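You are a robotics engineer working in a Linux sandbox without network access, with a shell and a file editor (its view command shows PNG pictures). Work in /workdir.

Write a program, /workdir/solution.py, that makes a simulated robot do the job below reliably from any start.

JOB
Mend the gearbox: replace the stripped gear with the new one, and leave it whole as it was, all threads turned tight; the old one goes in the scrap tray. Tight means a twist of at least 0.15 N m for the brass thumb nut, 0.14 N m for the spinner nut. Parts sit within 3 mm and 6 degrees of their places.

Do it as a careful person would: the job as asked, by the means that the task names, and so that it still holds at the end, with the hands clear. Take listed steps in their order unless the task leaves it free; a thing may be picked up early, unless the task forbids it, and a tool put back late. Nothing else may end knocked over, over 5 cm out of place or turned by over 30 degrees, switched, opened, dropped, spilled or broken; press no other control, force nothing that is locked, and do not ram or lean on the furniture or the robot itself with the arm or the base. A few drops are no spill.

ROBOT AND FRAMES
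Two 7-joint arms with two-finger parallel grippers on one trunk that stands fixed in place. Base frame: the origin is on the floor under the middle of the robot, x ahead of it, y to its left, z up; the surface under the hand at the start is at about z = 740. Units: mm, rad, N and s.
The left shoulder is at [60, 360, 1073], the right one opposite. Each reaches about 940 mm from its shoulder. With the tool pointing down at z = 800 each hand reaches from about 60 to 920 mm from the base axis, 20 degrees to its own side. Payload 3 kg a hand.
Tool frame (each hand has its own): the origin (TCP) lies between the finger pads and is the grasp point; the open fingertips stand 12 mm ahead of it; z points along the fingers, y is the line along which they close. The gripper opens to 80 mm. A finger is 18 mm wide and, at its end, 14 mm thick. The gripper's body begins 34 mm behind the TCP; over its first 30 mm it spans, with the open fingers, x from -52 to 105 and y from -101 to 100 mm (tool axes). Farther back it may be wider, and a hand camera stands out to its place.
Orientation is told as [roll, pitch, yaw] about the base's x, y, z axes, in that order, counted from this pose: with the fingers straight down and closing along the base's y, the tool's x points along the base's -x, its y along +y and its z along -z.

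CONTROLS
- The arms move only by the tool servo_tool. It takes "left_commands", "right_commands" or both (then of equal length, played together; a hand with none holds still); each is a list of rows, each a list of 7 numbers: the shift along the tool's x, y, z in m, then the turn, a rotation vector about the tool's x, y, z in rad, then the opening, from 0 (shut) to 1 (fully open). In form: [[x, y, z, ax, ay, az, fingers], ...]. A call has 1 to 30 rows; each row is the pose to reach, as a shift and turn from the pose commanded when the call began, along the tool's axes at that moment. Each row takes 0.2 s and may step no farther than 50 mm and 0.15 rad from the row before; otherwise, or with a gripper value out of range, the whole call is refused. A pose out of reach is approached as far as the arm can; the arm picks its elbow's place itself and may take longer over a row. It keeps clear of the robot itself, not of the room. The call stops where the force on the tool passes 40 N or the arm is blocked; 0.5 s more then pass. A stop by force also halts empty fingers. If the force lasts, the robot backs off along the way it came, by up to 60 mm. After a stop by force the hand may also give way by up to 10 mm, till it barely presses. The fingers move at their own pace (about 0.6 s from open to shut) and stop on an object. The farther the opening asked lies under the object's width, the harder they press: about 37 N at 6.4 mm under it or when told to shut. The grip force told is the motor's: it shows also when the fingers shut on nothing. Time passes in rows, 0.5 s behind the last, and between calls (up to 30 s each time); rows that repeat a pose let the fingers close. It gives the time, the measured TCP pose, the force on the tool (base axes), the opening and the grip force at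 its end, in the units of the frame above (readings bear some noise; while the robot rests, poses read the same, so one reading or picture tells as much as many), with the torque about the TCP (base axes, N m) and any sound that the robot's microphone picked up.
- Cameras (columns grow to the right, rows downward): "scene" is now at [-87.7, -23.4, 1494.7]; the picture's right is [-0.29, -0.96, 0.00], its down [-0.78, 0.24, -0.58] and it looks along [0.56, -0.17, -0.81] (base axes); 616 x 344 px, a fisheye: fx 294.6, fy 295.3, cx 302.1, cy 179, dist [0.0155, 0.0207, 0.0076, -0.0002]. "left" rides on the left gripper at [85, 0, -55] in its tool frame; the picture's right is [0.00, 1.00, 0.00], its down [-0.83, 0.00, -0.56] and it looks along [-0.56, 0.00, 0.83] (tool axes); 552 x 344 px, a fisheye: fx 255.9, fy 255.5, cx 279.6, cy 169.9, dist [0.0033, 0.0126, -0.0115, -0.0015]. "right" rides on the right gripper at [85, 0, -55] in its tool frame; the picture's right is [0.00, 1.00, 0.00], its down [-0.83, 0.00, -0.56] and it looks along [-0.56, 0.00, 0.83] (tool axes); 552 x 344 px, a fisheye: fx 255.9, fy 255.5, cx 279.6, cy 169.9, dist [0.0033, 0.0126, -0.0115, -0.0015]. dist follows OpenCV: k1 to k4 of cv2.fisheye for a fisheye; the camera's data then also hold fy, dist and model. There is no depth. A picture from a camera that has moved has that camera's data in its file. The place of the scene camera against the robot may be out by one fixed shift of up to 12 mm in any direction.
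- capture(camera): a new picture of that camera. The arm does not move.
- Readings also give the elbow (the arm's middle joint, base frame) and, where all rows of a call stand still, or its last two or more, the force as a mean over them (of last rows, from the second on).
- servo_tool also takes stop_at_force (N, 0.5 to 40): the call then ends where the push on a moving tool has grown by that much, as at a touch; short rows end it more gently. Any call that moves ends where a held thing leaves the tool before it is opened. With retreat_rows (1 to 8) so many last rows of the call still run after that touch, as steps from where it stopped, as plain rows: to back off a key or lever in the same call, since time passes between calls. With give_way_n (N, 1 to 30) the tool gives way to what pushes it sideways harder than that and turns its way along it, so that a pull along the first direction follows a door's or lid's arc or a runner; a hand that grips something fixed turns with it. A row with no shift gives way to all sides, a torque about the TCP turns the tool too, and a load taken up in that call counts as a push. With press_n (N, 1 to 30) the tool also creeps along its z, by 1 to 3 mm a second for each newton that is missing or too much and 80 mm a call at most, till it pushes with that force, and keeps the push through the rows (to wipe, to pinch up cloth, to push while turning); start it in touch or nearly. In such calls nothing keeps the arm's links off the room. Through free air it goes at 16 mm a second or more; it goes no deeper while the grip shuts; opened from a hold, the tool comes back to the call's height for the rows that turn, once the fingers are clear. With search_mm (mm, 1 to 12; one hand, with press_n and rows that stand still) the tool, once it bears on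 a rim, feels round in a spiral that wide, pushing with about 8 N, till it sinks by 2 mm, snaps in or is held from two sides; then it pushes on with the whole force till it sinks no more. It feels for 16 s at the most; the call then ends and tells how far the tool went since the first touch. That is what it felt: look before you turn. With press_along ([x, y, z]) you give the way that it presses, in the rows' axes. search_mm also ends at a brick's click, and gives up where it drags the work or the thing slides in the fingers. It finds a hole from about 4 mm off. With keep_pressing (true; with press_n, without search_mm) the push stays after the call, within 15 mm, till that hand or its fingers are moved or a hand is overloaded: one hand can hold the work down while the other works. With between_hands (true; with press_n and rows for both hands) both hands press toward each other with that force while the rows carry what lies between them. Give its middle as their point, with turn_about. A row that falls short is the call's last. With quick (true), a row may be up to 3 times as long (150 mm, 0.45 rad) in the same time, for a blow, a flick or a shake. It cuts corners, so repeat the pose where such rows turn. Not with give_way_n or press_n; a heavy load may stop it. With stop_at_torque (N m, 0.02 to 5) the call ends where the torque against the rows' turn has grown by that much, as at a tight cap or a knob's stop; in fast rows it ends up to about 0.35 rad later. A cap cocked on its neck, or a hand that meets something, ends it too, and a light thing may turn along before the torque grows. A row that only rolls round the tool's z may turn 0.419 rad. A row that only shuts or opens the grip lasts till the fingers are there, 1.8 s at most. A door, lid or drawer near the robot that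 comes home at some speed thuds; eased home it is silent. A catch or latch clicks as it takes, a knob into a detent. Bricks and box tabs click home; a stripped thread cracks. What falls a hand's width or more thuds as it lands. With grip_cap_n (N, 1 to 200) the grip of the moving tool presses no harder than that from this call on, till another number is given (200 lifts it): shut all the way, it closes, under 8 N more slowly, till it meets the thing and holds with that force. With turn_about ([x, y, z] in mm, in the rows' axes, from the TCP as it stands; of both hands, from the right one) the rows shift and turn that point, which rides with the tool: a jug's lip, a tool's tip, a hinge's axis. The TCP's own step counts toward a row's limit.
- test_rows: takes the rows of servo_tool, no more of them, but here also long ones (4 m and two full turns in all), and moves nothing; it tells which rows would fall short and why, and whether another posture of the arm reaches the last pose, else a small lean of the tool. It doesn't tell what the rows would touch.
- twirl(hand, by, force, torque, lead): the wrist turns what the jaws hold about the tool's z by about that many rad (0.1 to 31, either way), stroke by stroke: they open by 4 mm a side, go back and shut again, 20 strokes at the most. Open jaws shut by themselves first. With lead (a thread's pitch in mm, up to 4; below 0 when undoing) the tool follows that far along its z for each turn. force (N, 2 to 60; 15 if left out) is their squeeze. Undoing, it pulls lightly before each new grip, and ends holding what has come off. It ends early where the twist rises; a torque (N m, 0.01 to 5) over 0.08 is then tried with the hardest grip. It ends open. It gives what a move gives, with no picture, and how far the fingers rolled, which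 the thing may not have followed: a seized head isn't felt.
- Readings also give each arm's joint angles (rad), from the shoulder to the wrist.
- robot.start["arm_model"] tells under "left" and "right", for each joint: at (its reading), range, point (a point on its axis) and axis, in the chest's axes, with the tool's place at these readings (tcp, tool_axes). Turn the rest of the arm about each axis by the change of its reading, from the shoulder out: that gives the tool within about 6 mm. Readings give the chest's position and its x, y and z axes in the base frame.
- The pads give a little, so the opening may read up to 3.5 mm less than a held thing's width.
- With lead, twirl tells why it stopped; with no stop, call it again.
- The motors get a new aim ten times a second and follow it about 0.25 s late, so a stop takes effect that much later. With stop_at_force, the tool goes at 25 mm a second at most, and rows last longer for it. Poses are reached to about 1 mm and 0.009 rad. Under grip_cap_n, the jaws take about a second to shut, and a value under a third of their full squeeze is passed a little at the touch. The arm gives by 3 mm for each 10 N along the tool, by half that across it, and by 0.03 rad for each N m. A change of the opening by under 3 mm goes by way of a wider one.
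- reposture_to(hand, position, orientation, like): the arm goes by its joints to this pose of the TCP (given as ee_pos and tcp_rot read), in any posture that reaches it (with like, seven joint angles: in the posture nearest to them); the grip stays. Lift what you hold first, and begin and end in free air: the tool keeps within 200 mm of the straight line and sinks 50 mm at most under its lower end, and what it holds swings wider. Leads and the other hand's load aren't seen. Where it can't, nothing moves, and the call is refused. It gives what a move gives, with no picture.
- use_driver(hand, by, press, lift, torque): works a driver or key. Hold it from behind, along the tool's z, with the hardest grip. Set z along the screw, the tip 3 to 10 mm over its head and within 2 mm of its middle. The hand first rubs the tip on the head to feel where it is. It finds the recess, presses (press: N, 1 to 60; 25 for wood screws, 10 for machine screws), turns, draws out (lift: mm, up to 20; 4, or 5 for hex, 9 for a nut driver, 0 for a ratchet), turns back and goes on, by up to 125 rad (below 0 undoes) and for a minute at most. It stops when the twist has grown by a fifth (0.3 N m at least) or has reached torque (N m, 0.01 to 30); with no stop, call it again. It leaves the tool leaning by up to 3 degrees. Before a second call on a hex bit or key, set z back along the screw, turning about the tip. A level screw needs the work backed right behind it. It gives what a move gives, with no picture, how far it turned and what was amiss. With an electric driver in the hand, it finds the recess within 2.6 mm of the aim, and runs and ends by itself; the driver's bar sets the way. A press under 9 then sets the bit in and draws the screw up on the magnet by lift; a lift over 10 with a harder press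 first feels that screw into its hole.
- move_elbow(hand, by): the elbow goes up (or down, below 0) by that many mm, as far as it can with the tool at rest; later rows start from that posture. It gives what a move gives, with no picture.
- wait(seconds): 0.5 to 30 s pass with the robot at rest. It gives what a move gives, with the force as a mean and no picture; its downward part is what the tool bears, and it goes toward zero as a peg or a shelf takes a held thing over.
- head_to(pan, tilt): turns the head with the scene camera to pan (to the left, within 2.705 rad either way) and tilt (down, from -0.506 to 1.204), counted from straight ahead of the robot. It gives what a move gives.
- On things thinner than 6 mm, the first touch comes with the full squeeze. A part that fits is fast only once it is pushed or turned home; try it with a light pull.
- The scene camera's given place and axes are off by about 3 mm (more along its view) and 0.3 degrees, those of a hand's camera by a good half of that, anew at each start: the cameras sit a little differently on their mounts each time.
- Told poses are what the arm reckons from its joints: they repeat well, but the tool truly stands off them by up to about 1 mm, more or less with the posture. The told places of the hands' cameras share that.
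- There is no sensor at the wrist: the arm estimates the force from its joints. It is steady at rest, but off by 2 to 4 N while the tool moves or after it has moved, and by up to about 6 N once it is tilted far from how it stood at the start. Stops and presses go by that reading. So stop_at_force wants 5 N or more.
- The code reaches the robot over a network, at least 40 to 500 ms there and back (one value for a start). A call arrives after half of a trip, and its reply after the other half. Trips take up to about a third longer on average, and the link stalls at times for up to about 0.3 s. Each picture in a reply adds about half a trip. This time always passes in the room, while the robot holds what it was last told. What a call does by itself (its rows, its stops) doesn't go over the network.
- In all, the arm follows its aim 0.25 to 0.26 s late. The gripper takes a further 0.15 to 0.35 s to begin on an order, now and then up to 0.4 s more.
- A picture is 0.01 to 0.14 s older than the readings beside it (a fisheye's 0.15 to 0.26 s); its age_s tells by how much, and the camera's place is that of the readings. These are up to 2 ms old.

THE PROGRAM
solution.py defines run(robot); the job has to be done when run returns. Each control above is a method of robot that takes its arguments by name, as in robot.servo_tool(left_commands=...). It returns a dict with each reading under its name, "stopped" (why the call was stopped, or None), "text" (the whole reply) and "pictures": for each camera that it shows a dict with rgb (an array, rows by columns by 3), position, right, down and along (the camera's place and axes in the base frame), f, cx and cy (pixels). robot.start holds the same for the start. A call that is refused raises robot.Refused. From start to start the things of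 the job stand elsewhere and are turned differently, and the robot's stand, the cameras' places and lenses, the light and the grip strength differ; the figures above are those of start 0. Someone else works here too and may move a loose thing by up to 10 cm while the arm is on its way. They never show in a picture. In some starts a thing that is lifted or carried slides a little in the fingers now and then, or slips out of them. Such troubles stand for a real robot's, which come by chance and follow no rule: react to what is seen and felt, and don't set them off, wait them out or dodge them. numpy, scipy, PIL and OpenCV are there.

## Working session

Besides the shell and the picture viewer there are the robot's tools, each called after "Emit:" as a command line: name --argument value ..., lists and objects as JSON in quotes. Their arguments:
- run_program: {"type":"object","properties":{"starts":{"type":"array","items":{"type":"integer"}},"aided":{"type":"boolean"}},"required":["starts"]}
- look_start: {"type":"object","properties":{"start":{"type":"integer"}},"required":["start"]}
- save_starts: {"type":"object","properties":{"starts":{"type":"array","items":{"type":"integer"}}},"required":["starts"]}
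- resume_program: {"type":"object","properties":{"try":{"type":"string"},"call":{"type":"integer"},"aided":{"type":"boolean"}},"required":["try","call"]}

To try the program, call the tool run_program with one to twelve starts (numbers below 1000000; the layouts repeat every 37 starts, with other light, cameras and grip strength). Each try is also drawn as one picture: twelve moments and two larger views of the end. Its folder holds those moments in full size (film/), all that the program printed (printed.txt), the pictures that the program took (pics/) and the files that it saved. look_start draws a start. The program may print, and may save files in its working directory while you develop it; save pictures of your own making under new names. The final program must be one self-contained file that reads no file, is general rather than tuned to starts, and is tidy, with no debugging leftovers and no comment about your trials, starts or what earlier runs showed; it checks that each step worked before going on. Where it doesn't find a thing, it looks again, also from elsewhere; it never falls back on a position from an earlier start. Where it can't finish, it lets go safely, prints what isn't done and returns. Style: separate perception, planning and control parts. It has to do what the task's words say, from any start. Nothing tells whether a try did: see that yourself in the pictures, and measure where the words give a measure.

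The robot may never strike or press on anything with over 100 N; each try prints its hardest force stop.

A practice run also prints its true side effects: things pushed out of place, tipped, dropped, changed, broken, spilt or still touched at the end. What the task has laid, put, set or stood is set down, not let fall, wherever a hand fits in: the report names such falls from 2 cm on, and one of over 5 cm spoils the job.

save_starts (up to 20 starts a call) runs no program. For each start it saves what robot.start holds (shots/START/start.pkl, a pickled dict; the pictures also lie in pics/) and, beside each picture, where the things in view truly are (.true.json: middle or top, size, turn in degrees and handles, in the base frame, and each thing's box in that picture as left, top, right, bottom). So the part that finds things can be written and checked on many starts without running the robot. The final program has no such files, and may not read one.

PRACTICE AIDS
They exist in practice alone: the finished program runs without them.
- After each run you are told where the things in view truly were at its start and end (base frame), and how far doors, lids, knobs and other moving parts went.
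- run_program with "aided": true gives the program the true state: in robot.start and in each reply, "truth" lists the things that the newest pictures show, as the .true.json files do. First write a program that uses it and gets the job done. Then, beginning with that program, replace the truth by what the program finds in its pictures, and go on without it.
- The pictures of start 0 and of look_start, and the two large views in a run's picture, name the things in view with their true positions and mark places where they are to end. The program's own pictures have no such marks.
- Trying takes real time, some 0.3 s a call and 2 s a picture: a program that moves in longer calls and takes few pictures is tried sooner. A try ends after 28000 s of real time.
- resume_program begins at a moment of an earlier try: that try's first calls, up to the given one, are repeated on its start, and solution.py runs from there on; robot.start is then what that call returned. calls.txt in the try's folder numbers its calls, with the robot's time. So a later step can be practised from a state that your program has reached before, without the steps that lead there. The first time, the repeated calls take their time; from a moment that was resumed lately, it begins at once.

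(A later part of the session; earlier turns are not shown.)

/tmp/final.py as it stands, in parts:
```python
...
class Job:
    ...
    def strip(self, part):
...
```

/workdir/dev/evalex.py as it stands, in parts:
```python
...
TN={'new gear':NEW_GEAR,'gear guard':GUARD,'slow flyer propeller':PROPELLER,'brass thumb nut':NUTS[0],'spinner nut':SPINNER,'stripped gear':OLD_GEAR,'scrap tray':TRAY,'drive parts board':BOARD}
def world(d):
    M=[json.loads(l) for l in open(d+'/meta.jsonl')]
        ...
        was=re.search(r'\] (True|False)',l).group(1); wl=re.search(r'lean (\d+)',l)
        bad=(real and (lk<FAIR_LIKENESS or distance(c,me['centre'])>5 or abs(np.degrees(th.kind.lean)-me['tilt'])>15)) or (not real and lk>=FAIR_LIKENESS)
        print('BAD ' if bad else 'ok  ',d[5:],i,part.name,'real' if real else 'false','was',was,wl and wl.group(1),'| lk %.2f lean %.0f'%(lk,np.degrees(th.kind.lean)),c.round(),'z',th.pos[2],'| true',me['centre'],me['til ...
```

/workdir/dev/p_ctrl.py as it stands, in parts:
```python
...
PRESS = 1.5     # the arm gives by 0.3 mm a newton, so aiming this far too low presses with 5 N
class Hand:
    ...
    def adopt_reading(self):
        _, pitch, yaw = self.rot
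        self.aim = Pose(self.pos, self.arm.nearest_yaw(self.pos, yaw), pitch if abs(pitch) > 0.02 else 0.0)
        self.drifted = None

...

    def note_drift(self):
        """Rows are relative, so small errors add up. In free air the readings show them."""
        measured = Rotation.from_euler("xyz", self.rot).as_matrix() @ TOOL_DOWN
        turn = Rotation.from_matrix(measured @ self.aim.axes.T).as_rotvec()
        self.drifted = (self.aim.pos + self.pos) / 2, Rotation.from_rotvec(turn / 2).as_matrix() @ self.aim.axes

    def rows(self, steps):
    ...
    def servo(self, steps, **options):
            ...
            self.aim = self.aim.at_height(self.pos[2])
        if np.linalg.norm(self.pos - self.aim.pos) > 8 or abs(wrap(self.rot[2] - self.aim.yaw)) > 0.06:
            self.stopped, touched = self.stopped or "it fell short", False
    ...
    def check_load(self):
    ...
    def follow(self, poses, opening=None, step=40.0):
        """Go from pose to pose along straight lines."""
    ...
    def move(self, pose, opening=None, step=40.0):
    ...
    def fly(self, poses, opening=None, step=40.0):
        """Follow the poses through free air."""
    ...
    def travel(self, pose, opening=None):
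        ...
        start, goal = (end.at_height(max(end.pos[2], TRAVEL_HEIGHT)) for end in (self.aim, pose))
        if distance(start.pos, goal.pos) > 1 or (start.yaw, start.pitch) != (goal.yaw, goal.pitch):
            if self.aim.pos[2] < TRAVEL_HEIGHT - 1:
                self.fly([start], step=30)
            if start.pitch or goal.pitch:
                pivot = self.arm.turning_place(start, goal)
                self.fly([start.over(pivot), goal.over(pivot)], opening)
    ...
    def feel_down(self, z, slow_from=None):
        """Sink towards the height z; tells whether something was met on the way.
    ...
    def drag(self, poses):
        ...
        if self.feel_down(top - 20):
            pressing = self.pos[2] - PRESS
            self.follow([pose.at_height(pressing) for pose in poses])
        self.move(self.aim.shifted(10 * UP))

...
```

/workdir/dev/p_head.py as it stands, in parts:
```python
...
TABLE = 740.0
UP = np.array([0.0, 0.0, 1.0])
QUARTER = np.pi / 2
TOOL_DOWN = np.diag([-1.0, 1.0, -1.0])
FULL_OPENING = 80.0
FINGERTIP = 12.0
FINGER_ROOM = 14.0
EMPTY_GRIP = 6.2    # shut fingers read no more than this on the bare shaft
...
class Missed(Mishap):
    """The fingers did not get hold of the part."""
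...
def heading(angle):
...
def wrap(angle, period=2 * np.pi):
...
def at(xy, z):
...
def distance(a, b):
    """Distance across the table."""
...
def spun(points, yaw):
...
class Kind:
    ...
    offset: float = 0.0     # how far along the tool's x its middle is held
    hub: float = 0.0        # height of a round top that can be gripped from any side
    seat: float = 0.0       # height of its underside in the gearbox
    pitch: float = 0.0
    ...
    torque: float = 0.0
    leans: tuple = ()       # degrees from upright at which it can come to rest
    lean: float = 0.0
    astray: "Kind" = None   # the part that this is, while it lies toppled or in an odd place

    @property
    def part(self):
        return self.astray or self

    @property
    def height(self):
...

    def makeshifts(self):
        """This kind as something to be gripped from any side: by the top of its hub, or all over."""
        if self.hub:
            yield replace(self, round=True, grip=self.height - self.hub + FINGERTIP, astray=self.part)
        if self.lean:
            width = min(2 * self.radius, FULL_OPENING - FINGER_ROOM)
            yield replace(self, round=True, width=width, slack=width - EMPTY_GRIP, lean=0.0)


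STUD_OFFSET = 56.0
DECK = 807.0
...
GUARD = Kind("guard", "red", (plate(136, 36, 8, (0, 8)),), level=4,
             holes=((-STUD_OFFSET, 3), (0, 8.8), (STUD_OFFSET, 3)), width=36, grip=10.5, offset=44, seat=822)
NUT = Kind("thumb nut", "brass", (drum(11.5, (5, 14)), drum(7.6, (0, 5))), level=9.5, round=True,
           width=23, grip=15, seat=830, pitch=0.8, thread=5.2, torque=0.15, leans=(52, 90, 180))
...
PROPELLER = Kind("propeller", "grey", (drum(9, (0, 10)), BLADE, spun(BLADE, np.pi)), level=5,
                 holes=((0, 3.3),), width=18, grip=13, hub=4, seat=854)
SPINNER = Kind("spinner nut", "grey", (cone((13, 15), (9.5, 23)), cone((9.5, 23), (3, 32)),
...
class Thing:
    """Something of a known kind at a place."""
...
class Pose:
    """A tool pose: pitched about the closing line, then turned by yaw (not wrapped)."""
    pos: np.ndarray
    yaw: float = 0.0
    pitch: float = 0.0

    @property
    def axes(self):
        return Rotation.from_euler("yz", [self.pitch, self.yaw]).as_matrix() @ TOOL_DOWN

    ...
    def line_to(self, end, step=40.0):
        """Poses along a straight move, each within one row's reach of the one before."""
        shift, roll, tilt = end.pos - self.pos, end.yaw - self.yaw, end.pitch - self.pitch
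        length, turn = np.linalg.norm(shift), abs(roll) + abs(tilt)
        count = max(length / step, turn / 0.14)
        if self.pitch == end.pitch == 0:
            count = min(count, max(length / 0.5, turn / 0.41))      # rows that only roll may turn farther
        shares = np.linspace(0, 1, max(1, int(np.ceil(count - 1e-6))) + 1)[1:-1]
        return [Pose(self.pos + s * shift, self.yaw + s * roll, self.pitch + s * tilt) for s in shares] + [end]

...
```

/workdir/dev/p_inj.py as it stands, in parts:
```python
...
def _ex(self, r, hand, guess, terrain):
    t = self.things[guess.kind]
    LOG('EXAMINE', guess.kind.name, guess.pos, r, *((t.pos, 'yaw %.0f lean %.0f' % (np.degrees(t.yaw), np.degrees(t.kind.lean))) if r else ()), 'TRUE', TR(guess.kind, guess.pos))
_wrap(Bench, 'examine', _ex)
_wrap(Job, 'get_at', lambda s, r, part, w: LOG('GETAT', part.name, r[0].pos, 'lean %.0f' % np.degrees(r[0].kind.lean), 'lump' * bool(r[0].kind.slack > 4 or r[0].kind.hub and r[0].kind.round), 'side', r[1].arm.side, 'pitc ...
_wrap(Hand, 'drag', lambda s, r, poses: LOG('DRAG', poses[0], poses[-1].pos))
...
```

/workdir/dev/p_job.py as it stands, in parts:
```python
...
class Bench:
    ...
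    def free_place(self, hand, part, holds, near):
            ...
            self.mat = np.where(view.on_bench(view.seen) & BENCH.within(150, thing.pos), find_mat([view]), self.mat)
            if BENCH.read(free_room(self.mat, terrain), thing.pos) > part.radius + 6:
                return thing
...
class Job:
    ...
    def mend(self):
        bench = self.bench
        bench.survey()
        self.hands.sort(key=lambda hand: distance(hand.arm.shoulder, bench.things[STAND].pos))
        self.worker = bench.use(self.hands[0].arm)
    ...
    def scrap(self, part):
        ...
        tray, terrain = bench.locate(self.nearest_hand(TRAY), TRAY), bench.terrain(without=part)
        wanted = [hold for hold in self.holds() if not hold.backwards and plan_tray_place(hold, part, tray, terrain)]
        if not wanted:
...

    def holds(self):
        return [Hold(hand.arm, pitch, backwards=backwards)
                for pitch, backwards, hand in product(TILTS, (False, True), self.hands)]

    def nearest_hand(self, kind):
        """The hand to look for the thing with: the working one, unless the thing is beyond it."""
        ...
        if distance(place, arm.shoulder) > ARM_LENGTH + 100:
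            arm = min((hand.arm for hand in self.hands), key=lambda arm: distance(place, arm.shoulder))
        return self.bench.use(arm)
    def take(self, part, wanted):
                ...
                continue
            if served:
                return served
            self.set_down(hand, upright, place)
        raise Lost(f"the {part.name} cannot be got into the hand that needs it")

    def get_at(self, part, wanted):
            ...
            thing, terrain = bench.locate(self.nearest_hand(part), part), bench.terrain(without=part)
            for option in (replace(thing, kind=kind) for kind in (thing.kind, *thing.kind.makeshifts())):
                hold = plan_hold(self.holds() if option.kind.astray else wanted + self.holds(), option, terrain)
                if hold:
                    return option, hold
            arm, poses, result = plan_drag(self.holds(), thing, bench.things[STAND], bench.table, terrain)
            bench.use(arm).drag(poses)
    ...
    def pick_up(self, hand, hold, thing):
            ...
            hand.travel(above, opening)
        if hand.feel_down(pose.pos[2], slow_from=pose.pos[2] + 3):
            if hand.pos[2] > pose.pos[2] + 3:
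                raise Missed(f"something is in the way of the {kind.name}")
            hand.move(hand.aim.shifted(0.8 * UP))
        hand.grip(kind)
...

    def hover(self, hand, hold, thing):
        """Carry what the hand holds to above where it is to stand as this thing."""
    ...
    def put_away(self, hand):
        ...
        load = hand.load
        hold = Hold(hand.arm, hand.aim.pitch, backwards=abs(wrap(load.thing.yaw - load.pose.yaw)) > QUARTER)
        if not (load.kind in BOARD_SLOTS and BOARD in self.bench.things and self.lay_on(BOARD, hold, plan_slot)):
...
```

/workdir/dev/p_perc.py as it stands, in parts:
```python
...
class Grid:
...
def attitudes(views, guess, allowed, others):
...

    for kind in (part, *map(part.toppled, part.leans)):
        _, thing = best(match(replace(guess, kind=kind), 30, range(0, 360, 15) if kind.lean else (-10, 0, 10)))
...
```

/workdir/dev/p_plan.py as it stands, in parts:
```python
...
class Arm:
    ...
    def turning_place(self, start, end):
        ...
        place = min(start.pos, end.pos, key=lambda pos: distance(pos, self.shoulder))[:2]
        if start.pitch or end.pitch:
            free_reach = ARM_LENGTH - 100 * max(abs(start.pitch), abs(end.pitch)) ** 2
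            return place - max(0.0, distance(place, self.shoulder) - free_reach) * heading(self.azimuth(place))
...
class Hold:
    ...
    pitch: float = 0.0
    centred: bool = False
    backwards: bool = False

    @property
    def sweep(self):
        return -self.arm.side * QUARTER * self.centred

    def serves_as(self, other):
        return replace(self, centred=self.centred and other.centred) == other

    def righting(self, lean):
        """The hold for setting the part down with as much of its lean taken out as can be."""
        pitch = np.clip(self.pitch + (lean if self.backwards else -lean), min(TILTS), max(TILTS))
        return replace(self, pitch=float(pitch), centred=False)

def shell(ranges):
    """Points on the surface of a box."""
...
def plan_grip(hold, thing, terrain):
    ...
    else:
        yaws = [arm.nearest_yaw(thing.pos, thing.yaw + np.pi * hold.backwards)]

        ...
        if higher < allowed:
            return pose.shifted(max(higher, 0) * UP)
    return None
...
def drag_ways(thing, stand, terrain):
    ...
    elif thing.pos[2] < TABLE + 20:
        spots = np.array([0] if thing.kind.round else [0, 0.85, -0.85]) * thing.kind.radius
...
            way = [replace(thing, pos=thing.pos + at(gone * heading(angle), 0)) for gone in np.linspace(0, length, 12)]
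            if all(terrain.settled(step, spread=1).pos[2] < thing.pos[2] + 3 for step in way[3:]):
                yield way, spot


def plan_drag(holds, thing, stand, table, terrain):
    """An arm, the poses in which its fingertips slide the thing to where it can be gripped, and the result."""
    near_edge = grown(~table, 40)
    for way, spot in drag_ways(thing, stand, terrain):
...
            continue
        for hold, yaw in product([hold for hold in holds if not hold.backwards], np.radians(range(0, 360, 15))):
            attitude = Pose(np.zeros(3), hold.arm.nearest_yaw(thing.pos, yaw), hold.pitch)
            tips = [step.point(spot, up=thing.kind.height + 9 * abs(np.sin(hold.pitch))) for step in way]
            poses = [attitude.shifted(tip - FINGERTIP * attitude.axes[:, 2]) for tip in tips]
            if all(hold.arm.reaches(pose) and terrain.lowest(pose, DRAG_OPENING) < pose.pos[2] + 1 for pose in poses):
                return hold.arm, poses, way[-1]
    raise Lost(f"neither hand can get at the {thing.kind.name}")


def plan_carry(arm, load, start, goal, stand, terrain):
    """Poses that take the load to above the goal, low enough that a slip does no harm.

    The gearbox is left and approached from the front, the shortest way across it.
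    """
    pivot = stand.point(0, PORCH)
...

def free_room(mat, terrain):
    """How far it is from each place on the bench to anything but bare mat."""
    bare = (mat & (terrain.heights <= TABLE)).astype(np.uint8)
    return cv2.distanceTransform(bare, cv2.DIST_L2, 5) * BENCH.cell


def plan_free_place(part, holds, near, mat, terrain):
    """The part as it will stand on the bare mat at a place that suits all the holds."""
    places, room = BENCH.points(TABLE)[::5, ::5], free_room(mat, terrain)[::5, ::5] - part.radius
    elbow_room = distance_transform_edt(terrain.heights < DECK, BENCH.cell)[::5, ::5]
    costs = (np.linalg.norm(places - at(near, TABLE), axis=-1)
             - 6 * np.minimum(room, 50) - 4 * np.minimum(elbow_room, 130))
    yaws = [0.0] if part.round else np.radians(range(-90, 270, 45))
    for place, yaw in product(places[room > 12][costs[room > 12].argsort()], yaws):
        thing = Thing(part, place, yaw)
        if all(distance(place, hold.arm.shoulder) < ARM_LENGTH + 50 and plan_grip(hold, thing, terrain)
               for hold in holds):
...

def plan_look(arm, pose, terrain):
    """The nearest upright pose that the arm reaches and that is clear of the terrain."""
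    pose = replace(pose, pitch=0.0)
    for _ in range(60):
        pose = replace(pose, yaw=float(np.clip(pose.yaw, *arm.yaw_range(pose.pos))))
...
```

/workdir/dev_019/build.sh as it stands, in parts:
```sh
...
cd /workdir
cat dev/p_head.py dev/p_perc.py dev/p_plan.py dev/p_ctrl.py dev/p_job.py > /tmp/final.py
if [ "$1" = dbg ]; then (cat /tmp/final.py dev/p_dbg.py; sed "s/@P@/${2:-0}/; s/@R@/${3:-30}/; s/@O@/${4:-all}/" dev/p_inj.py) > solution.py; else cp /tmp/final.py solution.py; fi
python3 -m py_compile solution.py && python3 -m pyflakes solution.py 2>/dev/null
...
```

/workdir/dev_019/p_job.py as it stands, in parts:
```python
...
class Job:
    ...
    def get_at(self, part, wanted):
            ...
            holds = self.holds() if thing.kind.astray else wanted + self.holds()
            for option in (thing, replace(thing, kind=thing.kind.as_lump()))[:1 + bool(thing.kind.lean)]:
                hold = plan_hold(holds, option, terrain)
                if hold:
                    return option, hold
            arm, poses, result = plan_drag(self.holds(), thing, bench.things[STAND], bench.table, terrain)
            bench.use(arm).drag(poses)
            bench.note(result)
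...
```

```bash
cd /workdir; cat > dev/drags.py <<'E'
import sys,re,glob,numpy as np
for d in sys.argv[1:]:
    L=[l for l in open(d+'/log.txt') if re.search('EXAMINE.*True|DRAG',l)]
    for i,l in enumerate(L):
        if 'DRAG' in l:
            T=lambda l:(l.split()[2],)+re.search(r"TRUE \(\[([^\]]*)\].*'yaw', (\S+), 'tilt', (\d+)",l).groups()
            v=[np.array(re.split(r'[ ,]+',x.strip()),float) for x in re.findall(r'\[([^\]]*)\]',l)]
            print(d[5:],l.split()[0],'pitch',re.search(r'pitch=\D*?(-?\d\.\d\d?)',l).group(1),'yaw',re.search(r'yaw=\D*?(-?\d\.\d\d?)',l).group(1),'from',v[0].round(),'by',(v[1]-v[0]).round()[:2],T(L[i-1]),'->',T(L[i+1])[1:] if i+1<len(L) and 'DRAG' not in L[i+1] else '')
E
python3 dev/drags.py runs/019_* runs/020_*; python3 dev/short.py runs/020_start10/log.txt 1378 1387 | cut -c1-140
```

```text
1381.0 #706 feel_down<drag<get_at l [684. 235.1 767.9] y0.00 F [1.3, 1.8, -0.1] w 3.1 g0  STOP the force on the tool changed 
1381.8 #707 feel_down<drag<get_at l [683.1 234.7 767.5] y0.0 F [1.1, 1.7, 4.0] w 3.2 g0 
1382.6 #708 feel_down<drag<get_at l [683. 234.6 767.4] y0.0 F [1.9, 1.6, 2.1] w 3.1 g0 
1385.6 #709 drag<get_at<take l [605.7 313. 765.3] y0.0 F [3.0, 1.6, -0.7] w 3.2 g0 
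1386.5 #710 drag<get_at<take l [605.5 312.6 774.8] y-0.00 F [3.0, 0.8, -3.3] w 3.2 g0 
1386.5 DRAG Pose(pos=array([682.73, 235.28, 770.38]), yaw=4.44e-16, pitch=np.float64(-0.17)) [604.95 313.06 770.38]Traceback (most recent call last):
  File "/workdir/dev/drags.py", line 8, in <module>
    print(d[5:],l.split()[0],'pitch',re.search(r'pitch=\D*?(-?\d\.\d\d?)',l).group(1),'yaw',re.search(r'yaw=\D*?(-?\d\.\d\d?)',l).group(1),'from',v[0].round(),'by',(v[1]-v[0]).round()[:2],T(L[i-1]),'->',T(L[i+1])[1:] if i+1<len(L) and 'DRAG' not in L[i+1] else '')
                                     ^^^^^^^^^^^^^^^^^^^^^^^^^^^^^^^^^^^^^^^^^^^^^
AttributeError: 'NoneType' object has no attribute 'group'
```

```bash
cd /workdir; sed -i "s/re.search(r'pitch=\\\\D\*?(-?\\\\d\\\\.\\\\d\\\\d?)',l).group(1),'yaw',re.search(r'yaw=\\\\D\*?(-?\\\\d\\\\.\\\\d\\\\d?)',l).group(1)/l.split('pitch=')[1].replace('np.float64(','')[:5]/" dev/drags.py; python3 dev/drags.py runs/019_* runs/020_* 2>&1 | cut -c1-200
```

```text
019_start1 1681.7 pitch 0.0)) from [620. 302. 760.] by [-70.   0.] ('guard', '620.0, 303.0, 744.0', '-90.0', '0') -> ('551.0, 303.0, 744.0', '-90.0', '0')
019_start11 253.6 pitch -0.17 from [667. 200. 763.] by [-78.  78.] ('propeller', '668.0, 200.0, 745.0', '-90.0', '0') -> ('665.0, 205.0, 745.0', '-89.0', '0')
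019_start11 304.3 pitch -0.17 from [664. 205. 763.] by [-50.  49.] ('propeller', '665.0, 205.0, 745.0', '-89.0', '0') -> ('659.0, 213.0, 745.0', '-90.0', '0')
019_start11 354.3 pitch 0.0)) from [660. 213. 762.] by [-50.  50.] ('propeller', '659.0, 213.0, 745.0', '-90.0', '0') -> ('649.0, 217.0, 744.0', '-76.0', '0')
019_start14 660.2 pitch 0.0)) from [627. 221. 760.] by [-70.   0.] ('guard', '628.0, 222.0, 744.0', '-81.0', '0') -> ('559.0, 222.0, 744.0', '-81.0', '0')
019_start16 934.4 pitch 0.0)) from [660. 232. 760.] by [-78. -78.] ('guard', '657.0, 226.0, 749.0', '-91.0', '4') -> ('642.0, 211.0, 744.0', '-90.0', '0')
019_start16 977.9 pitch 0.0)) from [643. 210. 760.] by [-70.   0.] ('guard', '642.0, 211.0, 744.0', '-90.0', '0') -> ('574.0, 211.0, 744.0', '-88.0', '0')
019_start16 1762.1 pitch -0.17 from [670.  99. 763.] by [-70.   0.] ('propeller', '672.0, 100.0, 745.0', '-79.0', '180') -> ('665.0, 99.0, 745.0', '-80.0', '180')
019_start16 1814.7 pitch -0.17 from [663.  99. 763.] by [-70.   0.] ('propeller', '665.0, 99.0, 745.0', '-80.0', '180') -> ('654.0, 99.0, 745.0', '-80.0', '180')
019_start16 1863.5 pitch 0.0)) from [654.  98. 762.] by [-70.   0.] ('propeller', '654.0, 99.0, 745.0', '-80.0', '180') -> 
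019_start4 1234.4 pitch 0.0)) from [615. 207. 762.] by [-70.   0.] ('propeller', '616.0, 207.0, 745.0', '-92.0', '0') -> ('556.0, 207.0, 745.0', '-90.0', '0')
019_start6 555.7 pitch 0.0)) from [623. 189. 760.] by [-70.   0.] ('guard', '623.0, 189.0, 744.0', '-90.0', '0') -> ('553.0, 189.0, 744.0', '-90.0', '0')
020_start1 631.2 pitch 0.0)) from [643. 273. 760.] by [-40.   0.] ('guard', '643.0, 274.0, 744.0', '-86.0', '0') -> ('603.0, 274.0, 744.0', '-85.0', '0')
020_start10 1386.5 pitch -0.17 from [683. 235. 770.] by [-78.  78.] ('guard', '685.0, 238.0, 751.0', '-60.0', '7') -> ('680.0, 243.0, 750.0', '-61.0', '7')
020_start16 934.5 pitch -0.24 from [673. 112. 762.] by [-70.   0.] ('guard', '674.0, 113.0, 744.0', '-88.0', '0') -> ('604.0, 113.0, 744.0', '-88.0', '0')
020_start22 878.6 pitch 0.0)) from [644. 283. 760.] by [-40.   0.] ('guard', '644.0, 283.0, 744.0', '-90.0', '0') -> ('605.0, 282.0, 744.0', '-92.0', '0')
020_start9 1236.7 pitch 0.0)) from [656. 220. 760.] by [-50. -50.] ('guard', '656.0, 220.0, 749.0', '-90.0', '4') -> ('647.0, 212.0, 744.0', '-90.0', '0')
020_start9 1277.6 pitch 0.0)) from [647. 210. 760.] by [-28. -28.] ('guard', '647.0, 212.0, 744.0', '-90.0', '0') -> ('618.0, 183.0, 744.0', '-90.0', '0')
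```

```bash
cd /workdir; python3 dev/caps.py runs/020_start3 1110 1131 3 1 guard; cp v/a.png v/b.png; python3 dev/caps.py runs/020_start10 1000 1021 3 1 guard; python3 -c "
import cv2,numpy as np
cv2.imwrite('v/a.png',np.vstack([cv2.imread('v/b.png')[:344],cv2.imread('v/a.png')[-344:]]))"
```

```text
622_left.png 1113.2 [('ear guard', [717.0, 346.0, 758.0], 17)]
625_left.png 1117.6 [('ear guard', [717.0, 346.0, 758.0], 17)]
629_left.png 1124.1 [('ear guard', [717.0, 346.0, 758.0], 17)]
633_left.png 1130.6 [('ear guard', [717.0, 346.0, 758.0], 17)]
560_left.png 1006.2 [('ear guard', [750.0, 246.0, 855.0], 19)]
562_left.png 1012.7 [('ear guard', [750.0, 246.0, 855.0], 19)]
564_left.png 1016.8 [('ear guard', [750.0, 246.0, 855.0], 19)]
566_left.png 1020.8 [('ear guard', [750.0, 246.0, 855.0], 19)]
```

View /workdir/v/a.png

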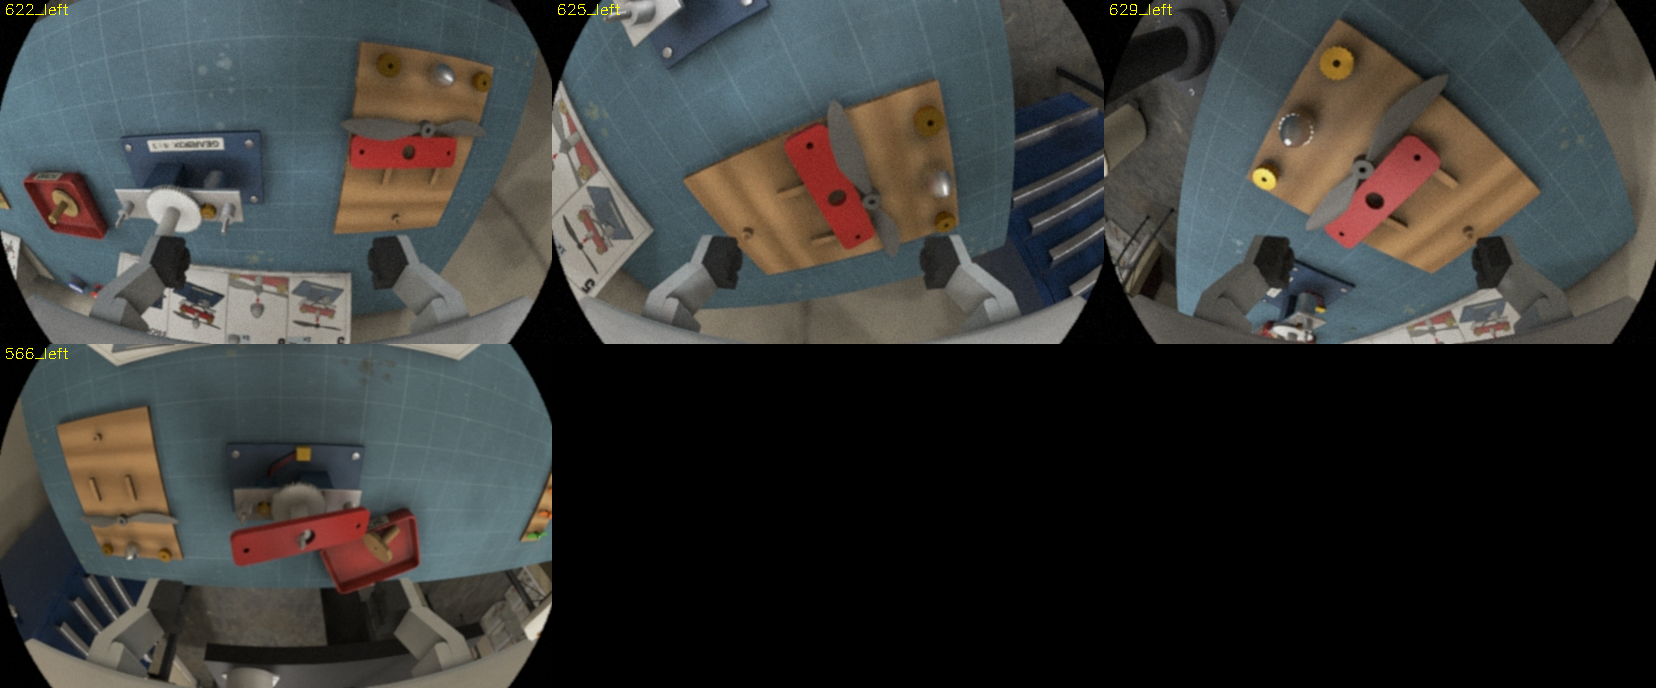

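```bash
cd /workdir; python3 - <<'E'
import pickle
s=pickle.load(open('shots/0/start.pkl','rb'))
for h in ('left','right'): print(h,s['arm_model'][h]['range'])
E
cat > /tmp/ed5.py <<'E'
import sys; sys.path.insert(0,'/workdir/dev')
from ed import sub
# ---- model
sub('p_head.py','''    def makeshifts(self):
        """This kind as something to be gripped from any side: by the top of its hub, or all over."""
        if self.hub:
            yield replace(self, round=True, grip=self.height - self.hub + FINGERTIP, astray=self.part)
        if self.lean:
            width = min(2 * self.radius, FULL_OPENING - FINGER_ROOM)
            yield replace(self, round=True, width=width, slack=width - EMPTY_GRIP, lean=0.0)
''','''    def rolled(self, degrees):
        """This kind turned about its length. On edge it is too thin to be gripped."""
        turn = Rotation.from_euler("x", degrees, degrees=True)
        pieces = [turn.apply(piece - self.height / 2 * UP) for piece in self.pieces]
        middle = -np.vstack(pieces)[:, 2].min()
        return replace(self, pieces=tuple(piece + middle * UP for piece in pieces), upside_down=degrees == 180,
                       turns=self.turns if degrees == 180 else (), astray=self)

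    def as_lump(self):
        """This kind as something to be gripped from any side, however wide it then is."""
        width = min(2 * self.radius, FULL_OPENING - FINGER_ROOM)
        return replace(self, round=True, width=width, slack=width - EMPTY_GRIP, lean=0.0)
''')
sub('p_head.py','''    hub: float = 0.0        # height of a round top that can be gripped from any side
''','''    turns: tuple = (0, 180)     # degrees from its x at which the hand can stand to grip it
''')
sub('p_head.py','''    leans: tuple = ()       # degrees from upright at which it can come to rest
    lean: float = 0.0
''','''    leans: tuple = ()       # degrees about its y at which it can come to rest
    rolls: tuple = ()       # the same about its x
    lean: float = 0.0
    upside_down: bool = False
''')
sub('p_head.py','''width=18, grip=13, hub=4, seat=854)''','''width=18, grip=13, turns=(0, 180, 90, 270, 45, 135, 225, 315),
                 seat=854, rolls=(180,))''')
sub('p_head.py','''             holes=((-STUD_OFFSET, 3), (0, 8.8), (STUD_OFFSET, 3)), width=36, grip=10.5, offset=44, seat=822)''',
'''             holes=((-STUD_OFFSET, 3), (0, 8.8), (STUD_OFFSET, 3)),
             width=36, grip=10.5, offset=44, seat=822, rolls=(90,))''')
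sub('p_head.py','''    """A tool pose: pitched about the closing line, then turned by yaw (not wrapped)."""
    pos: np.ndarray
    yaw: float = 0.0
    pitch: float = 0.0
''','''    """A tool pose, with the angles that the robot tells, but not wrapped."""
    pos: np.ndarray
    yaw: float = 0.0
    pitch: float = 0.0
    roll: float = 0.0

    @property
    def angles(self):
        return np.array([self.yaw, self.pitch, self.roll])

    @property
    def leans(self):
        return bool(self.pitch or self.roll)
''')
sub('p_head.py','Rotation.from_euler("yz", [self.pitch, self.yaw]).as_matrix()','Rotation.from_euler("xyz", self.angles[::-1]).as_matrix()')
sub('p_head.py','''        shift, roll, tilt = end.pos - self.pos, end.yaw - self.yaw, end.pitch - self.pitch
        length, turn = np.linalg.norm(shift), abs(roll) + abs(tilt)
        count = max(length / step, turn / 0.14)
        if self.pitch == end.pitch == 0:
''','''        shift, swing = end.pos - self.pos, end.angles - self.angles
        length, turn = np.linalg.norm(shift), np.abs(swing).sum()
        count = max(length / step, turn / 0.14)
        if not (self.leans or end.leans):
''')
sub('p_head.py','[Pose(self.pos + s * shift, self.yaw + s * roll, self.pitch + s * tilt) for s in shares]','[Pose(self.pos + s * shift, *(self.angles + s * swing)) for s in shares]')
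sub('p_perc.py','for kind in (part, *map(part.toppled, part.leans)):','for kind in (part, *map(part.toppled, part.leans), *map(part.rolled, part.rolls)):')
# ---- planning
sub('p_plan.py','''        if start.pitch or end.pitch:
            free_reach''','''        if start.leans or end.leans:
            free_reach''')
sub('p_plan.py','''    centred: bool = False
    backwards: bool = False
''','''    centred: bool = False
    turn: float = 0.0       # from the part's x

    @property
    def plain(self):
        """Whether the fingers close across the part's length."""
        return abs(np.sin(self.turn)) < 0.3
''')
sub('p_plan.py','''        return replace(self, centred=self.centred and other.centred) == other
''','''        return self.plain and replace(self, centred=self.centred and other.centred, turn=other.turn) == other
''')
sub('p_plan.py','self.pitch + (lean if self.backwards else -lean)','self.pitch - lean * np.cos(self.turn)')
sub('p_plan.py','''def shell(ranges):''','''def ways_to_hold(kind, arms):
    turns = np.radians(kind.turns[:1] if kind.round else kind.turns)
    holds = [Hold(arm, pitch, turn=turn) for pitch, turn, arm in product(TILTS, turns, arms)]
    return [hold for hold in holds if hold.plain or not hold.pitch]


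def shell(ranges):''')
sub('p_plan.py','thing.yaw + np.pi * hold.backwards)]','thing.yaw + hold.turn)]')
sub('p_plan.py','''            return pose.shifted(max(higher, 0) * UP)''','''            return pose.shifted((max(higher, 0) if hold.plain or thing.kind.round else HIGHER_GRIP) * UP)''')
sub('p_plan.py','''        spots = np.array([0] if thing.kind.round else [0, 0.85, -0.85]) * thing.kind.radius
        for spot, length, angle in product(spots, (40, 70, 110), np.radians((180, 135, 225, 90, 270, 45, 315, 0))):
            way = [replace(thing, pos=thing.pos + at(gone * heading(angle), 0)) for gone in np.linspace(0, length, 12)]
            if all(terrain.settled(step, spread=1).pos[2] < thing.pos[2] + 3 for step in way[3:]):
                yield way, spot


def plan_drag(holds, thing, stand, table, terrain):
    """An arm, the poses in which its fingertips slide the thing to where it can be gripped, and the result."""
    near_edge = grown(~table, 40)
    for way, spot in drag_ways(thing, stand, terrain):
        if BENCH.read(near_edge, way[-1].pos) or not plan_hold(holds, way[-1], terrain):
            continue
        for hold, yaw in product([hold for hold in holds if not hold.backwards], np.radians(range(0, 360, 15))):
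            attitude = Pose(np.zeros(3), hold.arm.nearest_yaw(thing.pos, yaw), hold.pitch)
            tips = [step.point(spot, up=thing.kind.height + 9 * abs(np.sin(hold.pitch))) for step in way]
            poses = [attitude.shifted(tip - FINGERTIP * attitude.axes[:, 2]) for tip in tips]
            if all(hold.arm.reaches(pose) and terrain.lowest(pose, DRAG_OPENING) < pose.pos[2] + 1 for pose in poses):
                return hold.arm, poses, way[-1]
''','''        spots = np.array([0] if thing.kind.round else [0, 0.85, -0.85]) * thing.kind.radius
        highest = max(thing.pos[2], terrain.settled(thing, spread=0.85).pos[2]) + 3
        for spot, length, angle in product(spots, (40, 70, 110), (180, 135, 225, 90, 270, 45, 315, 0)):
            shift = at(length * heading(np.radians(angle)), 0)
            way = [replace(thing, pos=thing.pos + share * shift) for share in np.linspace(0, 1, 12)]
            if all(terrain.settled(step, spread=1).pos[2] < highest for step in way[3:]):
                yield way[:-1] + [terrain.settled(way[-1])], spot


def plan_drag(arms, thing, stand, table, terrain):
    """An arm, the poses in which it slides the thing to where it can be gripped, and the result.

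    What stands on edge falls flat on the way.
    """
    near_edge, kind = grown(~table, 40), thing.kind if thing.kind.turns else thing.kind.part
    holds = [hold for hold in ways_to_hold(kind, arms) if not hold.pitch or kind.lean]
    for way, spot in drag_ways(thing, stand, terrain):
        result = replace(way[-1], kind=kind)
        if BENCH.read(near_edge, result.pos) or not plan_hold(holds, result, terrain):
            continue
        for pitch, arm, yaw in product(TILTS, arms, np.radians(range(0, 360, 15))):
            attitude = Pose(np.zeros(3), arm.nearest_yaw(thing.pos, yaw), pitch)
            tips = [step.point(spot, up=thing.kind.height + 9 * abs(np.sin(pitch))) for step in way]
            poses = [attitude.shifted(tip - FINGERTIP * attitude.axes[:, 2]) for tip in tips]
            if all(arm.reaches(pose) and terrain.lowest(pose, DRAG_OPENING) < pose.pos[2] + 1 for pose in poses):
                return arm, poses, result
''')
sub('p_plan.py','''def free_room(mat, terrain):
    """How far it is from each place on the bench to anything but bare mat."""
    bare = (mat & (terrain.heights <= TABLE)).astype(np.uint8)
    return cv2.distanceTransform(bare, cv2.DIST_L2, 5) * BENCH.cell
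''','''def free_room(part, places, yaw, mat, terrain):
    """How much bare mat would be left around the part at each of the places."""
    room = distance_transform_edt(mat & (terrain.heights <= TABLE), BENCH.cell)
    half_width = np.vstack(part.pieces)[:, 1].max()
    spine = spun(np.outer(np.linspace(-1, 1, 9), (part.radius - half_width, 0, 0)), yaw)
    return BENCH.read(room, places[..., None, :] + spine).min(axis=-1) - half_width
''')
sub('p_plan.py','''    places, room = BENCH.points(TABLE)[::5, ::5], free_room(mat, terrain)[::5, ::5] - part.radius
    elbow_room = distance_transform_edt(terrain.heights < DECK, BENCH.cell)[::5, ::5]
    costs = (np.linalg.norm(places - at(near, TABLE), axis=-1)
             - 6 * np.minimum(room, 50) - 4 * np.minimum(elbow_room, 130))
    yaws = [0.0] if part.round else np.radians(range(-90, 270, 45))
    for place, yaw in product(places[room > 12][costs[room > 12].argsort()], yaws):
        thing = Thing(part, place, yaw)
        if all(distance(place, hold.arm.shoulder)''','''    places, options = BENCH.points(TABLE)[::5, ::5], []
    elbow_room = distance_transform_edt(terrain.heights < DECK, BENCH.cell)[::5, ::5]
    for yaw in [0.0] if part.round else np.radians(range(-90, 270, 45)):
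        room = free_room(part, places, yaw, mat, terrain)
        costs = (np.linalg.norm(places - at(near, TABLE), axis=-1)
                 - 6 * np.minimum(room, 50) - 4 * np.minimum(elbow_room, 130))
        options += zip(costs[room > 12], (Thing(part, place, yaw) for place in places[room > 12]))
    for _, thing in sorted(options, key=lambda option: option[0]):
        if all(distance(thing.pos, hold.arm.shoulder)''')
sub('p_plan.py','''    pose = replace(pose, pitch=0.0)
    for _ in''','''    pose = Pose(pose.pos, pose.yaw)
    for _ in''')
sub('p_plan.py','''def plan_look(arm, pose, terrain):''','''def plan_turnover(arm):
    """Where the arm shows the propeller to the other one, and that one's poses to a blade and through the turn."""
    side = arm.side
    showing = Pose(np.add(arm.shoulder, (560, -300 * side, -155)), -side * QUARTER)
    blade = Pose(showing.pos + (0, -80 * side, PROPELLER.level - PROPELLER.grip), roll=side * QUARTER)
    ready = blade.shifted((0, -70 * side, 0))
    return showing, [ready.shifted((-60, -100 * side, 120)), ready, blade], replace(blade, pitch=np.pi)


def plan_look(arm, pose, terrain):''')
# ---- control
sub('p_ctrl.py','''        _, pitch, yaw = self.rot
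        self.aim = Pose(self.pos, self.arm.nearest_yaw(self.pos, yaw), pitch if abs(pitch) > 0.02 else 0.0)
''','''        roll, pitch = np.where(np.abs(self.rot[:2]) > 0.03, self.rot[:2], 0.0)
        self.aim = Pose(self.pos, self.arm.nearest_yaw(self.pos, self.rot[2]), pitch, roll)
''')
sub('p_ctrl.py','''    def note_drift(self):
        """Rows are relative, so small errors add up. In free air the readings show them."""
        measured = Rotation.from_euler("xyz", self.rot).as_matrix() @ TOOL_DOWN
        turn = Rotation.from_matrix(measured @ self.aim.axes.T).as_rotvec()
        self.drifted = (self.aim.pos + self.pos) / 2, Rotation.from_rotvec(turn / 2).as_matrix() @ self.aim.axes
''','''    def stray_turn(self):
        """The turn from the aim to the measured pose."""
        return Rotation.from_matrix(Pose(self.pos, *self.rot[::-1]).axes @ self.aim.axes.T).as_rotvec()

    def note_drift(self):
        """Rows are relative, so small errors add up. In free air the readings show them."""
        half_turn = Rotation.from_rotvec(self.stray_turn() / 2).as_matrix()
        self.drifted = (self.aim.pos + self.pos) / 2, half_turn @ self.aim.axes
''')
sub('p_ctrl.py','abs(wrap(self.rot[2] - self.aim.yaw)) > 0.06:','np.linalg.norm(self.stray_turn()) > 0.07:')
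sub('p_ctrl.py','''(start.yaw, start.pitch) != (goal.yaw, goal.pitch):''','''any(start.angles != goal.angles):''')
sub('p_ctrl.py','''            if start.pitch or goal.pitch:
                pivot''','''            if start.leans or goal.leans:
                pivot''')
sub('p_ctrl.py','''            pressing = self.pos[2] - PRESS
            self.follow([pose.at_height(pressing) for pose in poses])
''','''            steps = [(pose.at_height(self.pos[2]), DRAG_OPENING) for pose in poses for _ in range(2)]
            self.servo(steps, press_n=9, press_along=[float(v) for v in -UP @ self.aim.axes])
            self.adopt_reading()
''')
# ---- job
sub('p_job.py','''if BENCH.read(free_room(self.mat, terrain), thing.pos) > part.radius + 6:''','''if free_room(part, thing.pos, thing.yaw, self.mat, terrain) > 6:''')
sub('p_job.py','''[hold for hold in self.holds() if not hold.backwards and plan_tray_place(hold, part, tray, terrain)]''','''[hold for hold in ways_to_hold(part, self.arms) if plan_tray_place(hold, part, tray, terrain)]''')
sub('p_job.py','''    def holds(self):
        return [Hold(hand.arm, pitch, backwards=backwards)
                for pitch, backwards, hand in product(TILTS, (False, True), self.hands)]

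''','''    @property
    def arms(self):
        return [hand.arm for hand in self.hands]

''')
sub('p_job.py','''min((hand.arm for hand in self.hands), key=lambda arm: distance(place, arm.shoulder))''','''min(self.arms, key=lambda arm: distance(place, arm.shoulder))''')
sub('p_job.py','''            if served:
                return served
''','''            if served:
                return served
            if thing.kind.upside_down and hold.plain and not hold.pitch:
                self.turn_over(hand)
''')
sub('p_job.py','''            for option in (replace(thing, kind=kind) for kind in (thing.kind, *thing.kind.makeshifts())):
                hold = plan_hold(self.holds() if option.kind.astray else wanted + self.holds(), option, terrain)
                if hold:
                    return option, hold
            arm, poses, result = plan_drag(self.holds(), thing,''','''            for option in (thing, replace(thing, kind=thing.kind.as_lump()))[:1 + bool(thing.kind.lean)]:
                holds = ways_to_hold(option.kind, self.arms)
                hold = plan_hold(holds if option.kind.astray else wanted + holds, option, terrain)
                if hold:
                    return option, hold
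            arm, poses, result = plan_drag(self.arms, thing,''')
sub('p_job.py','''        bench = self.bench
        for _ in range(3):
            thing, terrain''','''        bench = self.bench
        for _ in range(ATTEMPTS):
            thing, terrain''')
sub('p_job.py','''        if hand.feel_down(pose.pos[2], slow_from=pose.pos[2] + 3):
            if hand.pos[2] > pose.pos[2] + 3:
                raise Missed(f"something is in the way of the {kind.name}")
''','''        depth = pose.pos[2]
        if thing.pos[2] > DECK - 3:     # on the gearbox it may hang askew, so the fingers go deeper
            depth = np.clip(terrain.lowest(pose, opening) + 1, depth - 12, depth)
        if hand.feel_down(depth, slow_from=pose.pos[2] + 3):
            if hand.pos[2] > pose.pos[2] + 3:
                raise Missed(f"something is in the way of the {kind.name}")
''')
sub('p_job.py','''    def hover(self, hand, hold, thing):''','''    def turn_over(self, hand):
        """Roll the propeller about its length: the other hand turns it by a blade while this one lets go."""
        helper = next(other for other in self.hands if other is not hand)
        showing, approach, turned = plan_turnover(hand.arm)
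        helper.fly(approach[:1], opening=40)
        self.bench.carry(hand, showing)
        hand.fly([showing])
        helper.fly(approach[1:], step=15)
        helper.move(helper.aim, opening=0)
        load, hand.load = hand.load, None
        hand.move(hand.aim, opening=50)
        helper.move(turned)
        hand.move(hand.aim, opening=0)
        helper.move(helper.aim, opening=40)
        helper.follow([turned.over(approach[1].pos), *approach[1::-1], helper.arm.rest()])
        hand.load = replace(load, thing=replace(load.thing, kind=load.kind.part))
        hand.check_load()

    def hover(self, hand, hold, thing):''')
sub('p_job.py','''backwards=abs(wrap(load.thing.yaw - load.pose.yaw)) > QUARTER)''','''turn=load.pose.yaw - load.thing.yaw)''')
sub('p_inj.py',"'lump' * bool(r[0].kind.slack > 4 or r[0].kind.hub and r[0].kind.round)","'lump' * bool(r[0].kind.slack > 4)")
sub('p_inj.py',"'back' * r[1].backwards","'turn %.0f' % np.degrees(r[1].turn)")
sub('p_inj.py',"np.degrees(t.kind.lean))) if r","np.degrees(t.kind.lean) + 180 * t.kind.upside_down + 90 * (not t.kind.turns))) if r")
E
python3 /tmp/ed5.py; sh dev/build.sh; sed -i 's/abs(np.degrees(th.kind.lean)-me/abs(LEAN(th)-me/; s/%(lk,np.degrees(th.kind.lean))/%(lk,LEAN(th))/; s/^def world/LEAN=lambda t:np.degrees(t.kind.lean)+180*t.kind.upside_down+90*(not t.kind.turns)\ndef world/' dev/evalex.py
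(python3 dev/evalex.py runs/019_start{1,4,11,14,16} runs/020_start{0,1,3}> /tmp/ex_a.txt 2>&1 &) ; python3 dev/evalex.py runs/020_start{4,7,9,10,11,14,16,19,22} > /tmp/ex_b.txt 2>&1; sleep 10; cat /tmp/ex_[ab].txt | wc -l; cat /tmp/ex_[ab].txt | grep -v '^ok' | cut -c1-170; grep -h propeller /tmp/ex_[ab].txt | cut -c1-150
```

```text
left [[-2.86234, 2.86234], [-1.72788, 1.72788], [-2.86234, 2.86234], [0.10472, 3.03687], [-2.86234, 2.86234], [-0.57596, 3.12414], [-3.64774, 2.07694]]
right [[-2.86234, 2.86234], [-1.72788, 1.72788], [-2.86234, 2.86234], [0.10472, 3.03687], [-2.86234, 2.86234], [-0.57596, 3.12414], [-3.64774, 2.07694]]
1725 solution.py
200
BAD  019_start1 17 guard real was False None | lk 0.54 lean 90 [715. 272. 767.] z 749.0 | true [717.0, 263.0, 766.0] 90
BAD  019_start1 18 guard real was False None | lk 0.21 lean 0 [715. 272. 811.] z 807.0 | true [717.0, 263.0, 766.0] 90
BAD  019_start1 19 guard real was False None | lk 0.22 lean 0 [714. 272. 811.] z 807.0 | true [717.0, 263.0, 766.0] 90
BAD  019_start16 12 second thumb nut real was True 90 | lk 0.78 lean 90 [682.  70. 752.] z 740.0 | true [684.0, 70.0, 747.0] 0
BAD  020_start3 7 guard false was False None | lk 0.56 lean 0 [752. 366. 761.] z 757.0 | true [745.0, 381.0, 761.0] 0
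BAD  020_start3 9 guard false was False None | lk 0.70 lean 0 [717. 337. 753.] z 749.0 | true [717.0, 346.0, 758.0] 17
BAD  020_start3 10 guard real was True 0 | lk 0.82 lean 0 [717. 345. 753.] z 749.0 | true [717.0, 346.0, 758.0] 17
BAD  020_start9 4 second thumb nut real was True 180 | lk 0.87 lean 180 [622. 236. 755.] z 748.0 | true [622.0, 237.0, 753.0] 0
BAD  020_start10 10 guard real was True 0 | lk 0.76 lean 0 [748. 248. 858.] z 854.0 | true [750.0, 246.0, 855.0] 19
BAD  020_start10 11 guard real was True 0 | lk 0.77 lean 0 [749. 248. 858.] z 854.0 | true [750.0, 246.0, 855.0] 19
BAD  020_start10 12 guard real was True 0 | lk 0.75 lean 0 [749. 250. 858.] z 854.0 | true [750.0, 246.0, 855.0] 19
BAD  020_start10 13 guard real was True 0 | lk 0.75 lean 0 [749. 250. 858.] z 854.0 | true [750.0, 246.0, 855.0] 19
BAD  020_start10 14 guard real was True 0 | lk 0.77 lean 0 [747. 248. 858.] z 854.0 | true [750.0, 246.0, 855.0] 19
BAD  020_start10 15 guard real was True 0 | lk 0.77 lean 0 [749. 248. 858.] z 854.0 | true [750.0, 246.0, 855.0] 19
BAD  020_start10 16 guard real was True 0 | lk 0.76 lean 0 [749. 250. 858.] z 854.0 | true [750.0, 246.0, 855.0] 19
BAD  020_start10 17 guard real was True 0 | lk 0.42 lean 90 [744. 232. 855.] z 837.0 | true [750.0, 246.0, 855.0] 19
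BAD  020_start22 14 second thumb nut real was True 90 | lk 0.87 lean 52 [683. 220. 750.] z 740.0 | true [684.0, 219.0, 747.0] 0
ok   019_start4 4 propeller real was True 0 | lk 0.93 lean 0 [665. 380. 754.] z 749.0 | true [665.0, 382.0, 754.0] 0
ok   019_start4 5 propeller real was True 0 | lk 0.99 lean 0 [615. 207. 745.] z 740.0 | true [616.0, 207.0, 745.0] 0
ok   019_start4 6 propeller real was True 0 | lk 0.99 lean 0 [555. 208. 745.] z 740.0 | true [556.0, 207.0, 745.0] 0
ok   019_start4 7 propeller real was True 0 | lk 0.97 lean 0 [555. 207. 745.] z 740.0 | true [556.0, 207.0, 745.0] 0
ok   019_start4 8 propeller real was True 0 | lk 0.97 lean 0 [556. 207. 745.] z 740.0 | true [556.0, 207.0, 745.0] 0
ok   019_start4 9 propeller real was True 0 | lk 0.99 lean 0 [556. 207. 745.] z 740.0 | true [556.0, 207.0, 745.0] 0
ok   019_start4 10 propeller real was True 0 | lk 0.99 lean 0 [556. 207. 745.] z 740.0 | true [556.0, 207.0, 745.0] 0
ok   019_start4 11 propeller real was True 0 | lk 0.98 lean 0 [556. 207. 745.] z 740.0 | true [556.0, 207.0, 745.0] 0
ok   019_start4 12 propeller real was True 0 | lk 0.99 lean 0 [555. 208. 745.] z 740.0 | true [556.0, 207.0, 745.0] 0
ok   019_start4 13 propeller real was True 0 | lk 0.99 lean 0 [556. 207. 745.] z 740.0 | true [556.0, 207.0, 745.0] 0
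ok   019_start4 14 propeller real was True 0 | lk 0.99 lean 0 [556. 208. 745.] z 740.0 | true [556.0, 207.0, 745.0] 0
ok   019_start4 15 propeller real was True 0 | lk 0.99 lean 0 [556. 208. 745.] z 740.0 | true [556.0, 207.0, 745.0] 0
ok   019_start4 16 propeller real was True 0 | lk 0.99 lean 0 [556. 208. 745.] z 740.0 | true [556.0, 207.0, 745.0] 0
ok   019_start4 17 propeller real was True 0 | lk 0.99 lean 0 [556. 207. 745.] z 740.0 | true [556.0, 207.0, 745.0] 0
ok   019_start4 18 propeller real was True 0 | lk 0.99 lean 0 [556. 208. 745.] z 740.0 | true [556.0, 207.0, 745.0] 0
ok   019_start4 19 propeller real was True 0 | lk 0.98 lean 0 [556. 207. 745.] z 740.0 | true [556.0, 207.0, 745.0] 0
ok   019_start11 1 propeller real was True 0 | lk 0.99 lean 0 [669. 200. 745.] z 740.0 | true [668.0, 200.0, 745.0] 0
ok   019_start11 2 propeller real was True 0 | lk 0.98 lean 0 [667. 205. 745.] z 740.0 | true [665.0, 205.0, 745.0] 0
ok   019_start11 3 propeller real was True 0 | lk 0.98 lean 0 [660. 213. 745.] z 740.0 | true [659.0, 213.0, 745.0] 0
ok   019_start16 0 propeller real was True 0 | lk 0.94 lean 0 [665. 285. 754.] z 749.0 | true [666.0, 285.0, 754.0] 0
ok   019_start16 15 propeller real was True 0 | lk 0.94 lean 180 [672.  99. 745.] z 740.0 | true [672.0, 100.0, 745.0] 180
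ok   019_start16 16 propeller real was True 0 | lk 0.96 lean 180 [665.  99. 745.] z 740.0 | true [665.0, 99.0, 745.0] 180
ok   019_start16 17 propeller real was True 0 | lk 0.94 lean 180 [654.  98. 745.] z 740.0 | true [654.0, 99.0, 745.0] 180
ok   020_start0 2 propeller real was True 0 | lk 0.97 lean 180 [689. 217. 745.] z 740.0 | true [688.0, 219.0, 750.0] 169
ok   020_start1 11 propeller real was True 0 | lk 0.93 lean 0 [687. 514. 754.] z 749.0 | true [686.0, 515.0, 754.0] 0
ok   020_start1 12 propeller real was True 0 | lk 0.93 lean 0 [676. 471. 754.] z 749.0 | true [675.0, 472.0, 754.0] 0
ok   020_start4 6 propeller real was True 0 | lk 0.97 lean 0 [640. 278. 745.] z 740.0 | true [639.0, 279.0, 745.0] 0
ok   020_start7 0 propeller real was True 0 | lk 0.92 lean 0 [687. 415. 754.] z 749.0 | true [687.0, 415.0, 754.0] 0
ok   020_start7 4 propeller real was True 0 | lk 0.98 lean 0 [618. 175. 745.] z 740.0 | true [618.0, 173.0, 745.0] 0
ok   020_start10 5 propeller real was True 0 | lk 0.92 lean 0 [691. 514. 754.] z 749.0 | true [691.0, 514.0, 754.0] 0
ok   020_start11 1 propeller real was True 0 | lk 0.93 lean 180 [646. 236. 745.] z 740.0 | true [646.0, 234.0, 746.0] 177
ok   020_start14 4 propeller real was True 0 | lk 0.94 lean 0 [704. 415. 754.] z 749.0 | true [705.0, 415.0, 754.0] 0
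ok   020_start16 12 propeller real was True 0 | lk 0.98 lean 0 [625. 151. 745.] z 740.0 | true [626.0, 150.0, 745.0] 0
ok   020_start22 16 propeller real was True 0 | lk 0.94 lean 0 [631. 344. 745.] z 740.0 | true [631.0, 341.0, 745.0] 3
ok   020_start22 17 propeller real was True 0 | lk 0.99 lean 0 [658. -50. 745.] z 740.0 | true [658.0, -50.0, 745.0] 0
```

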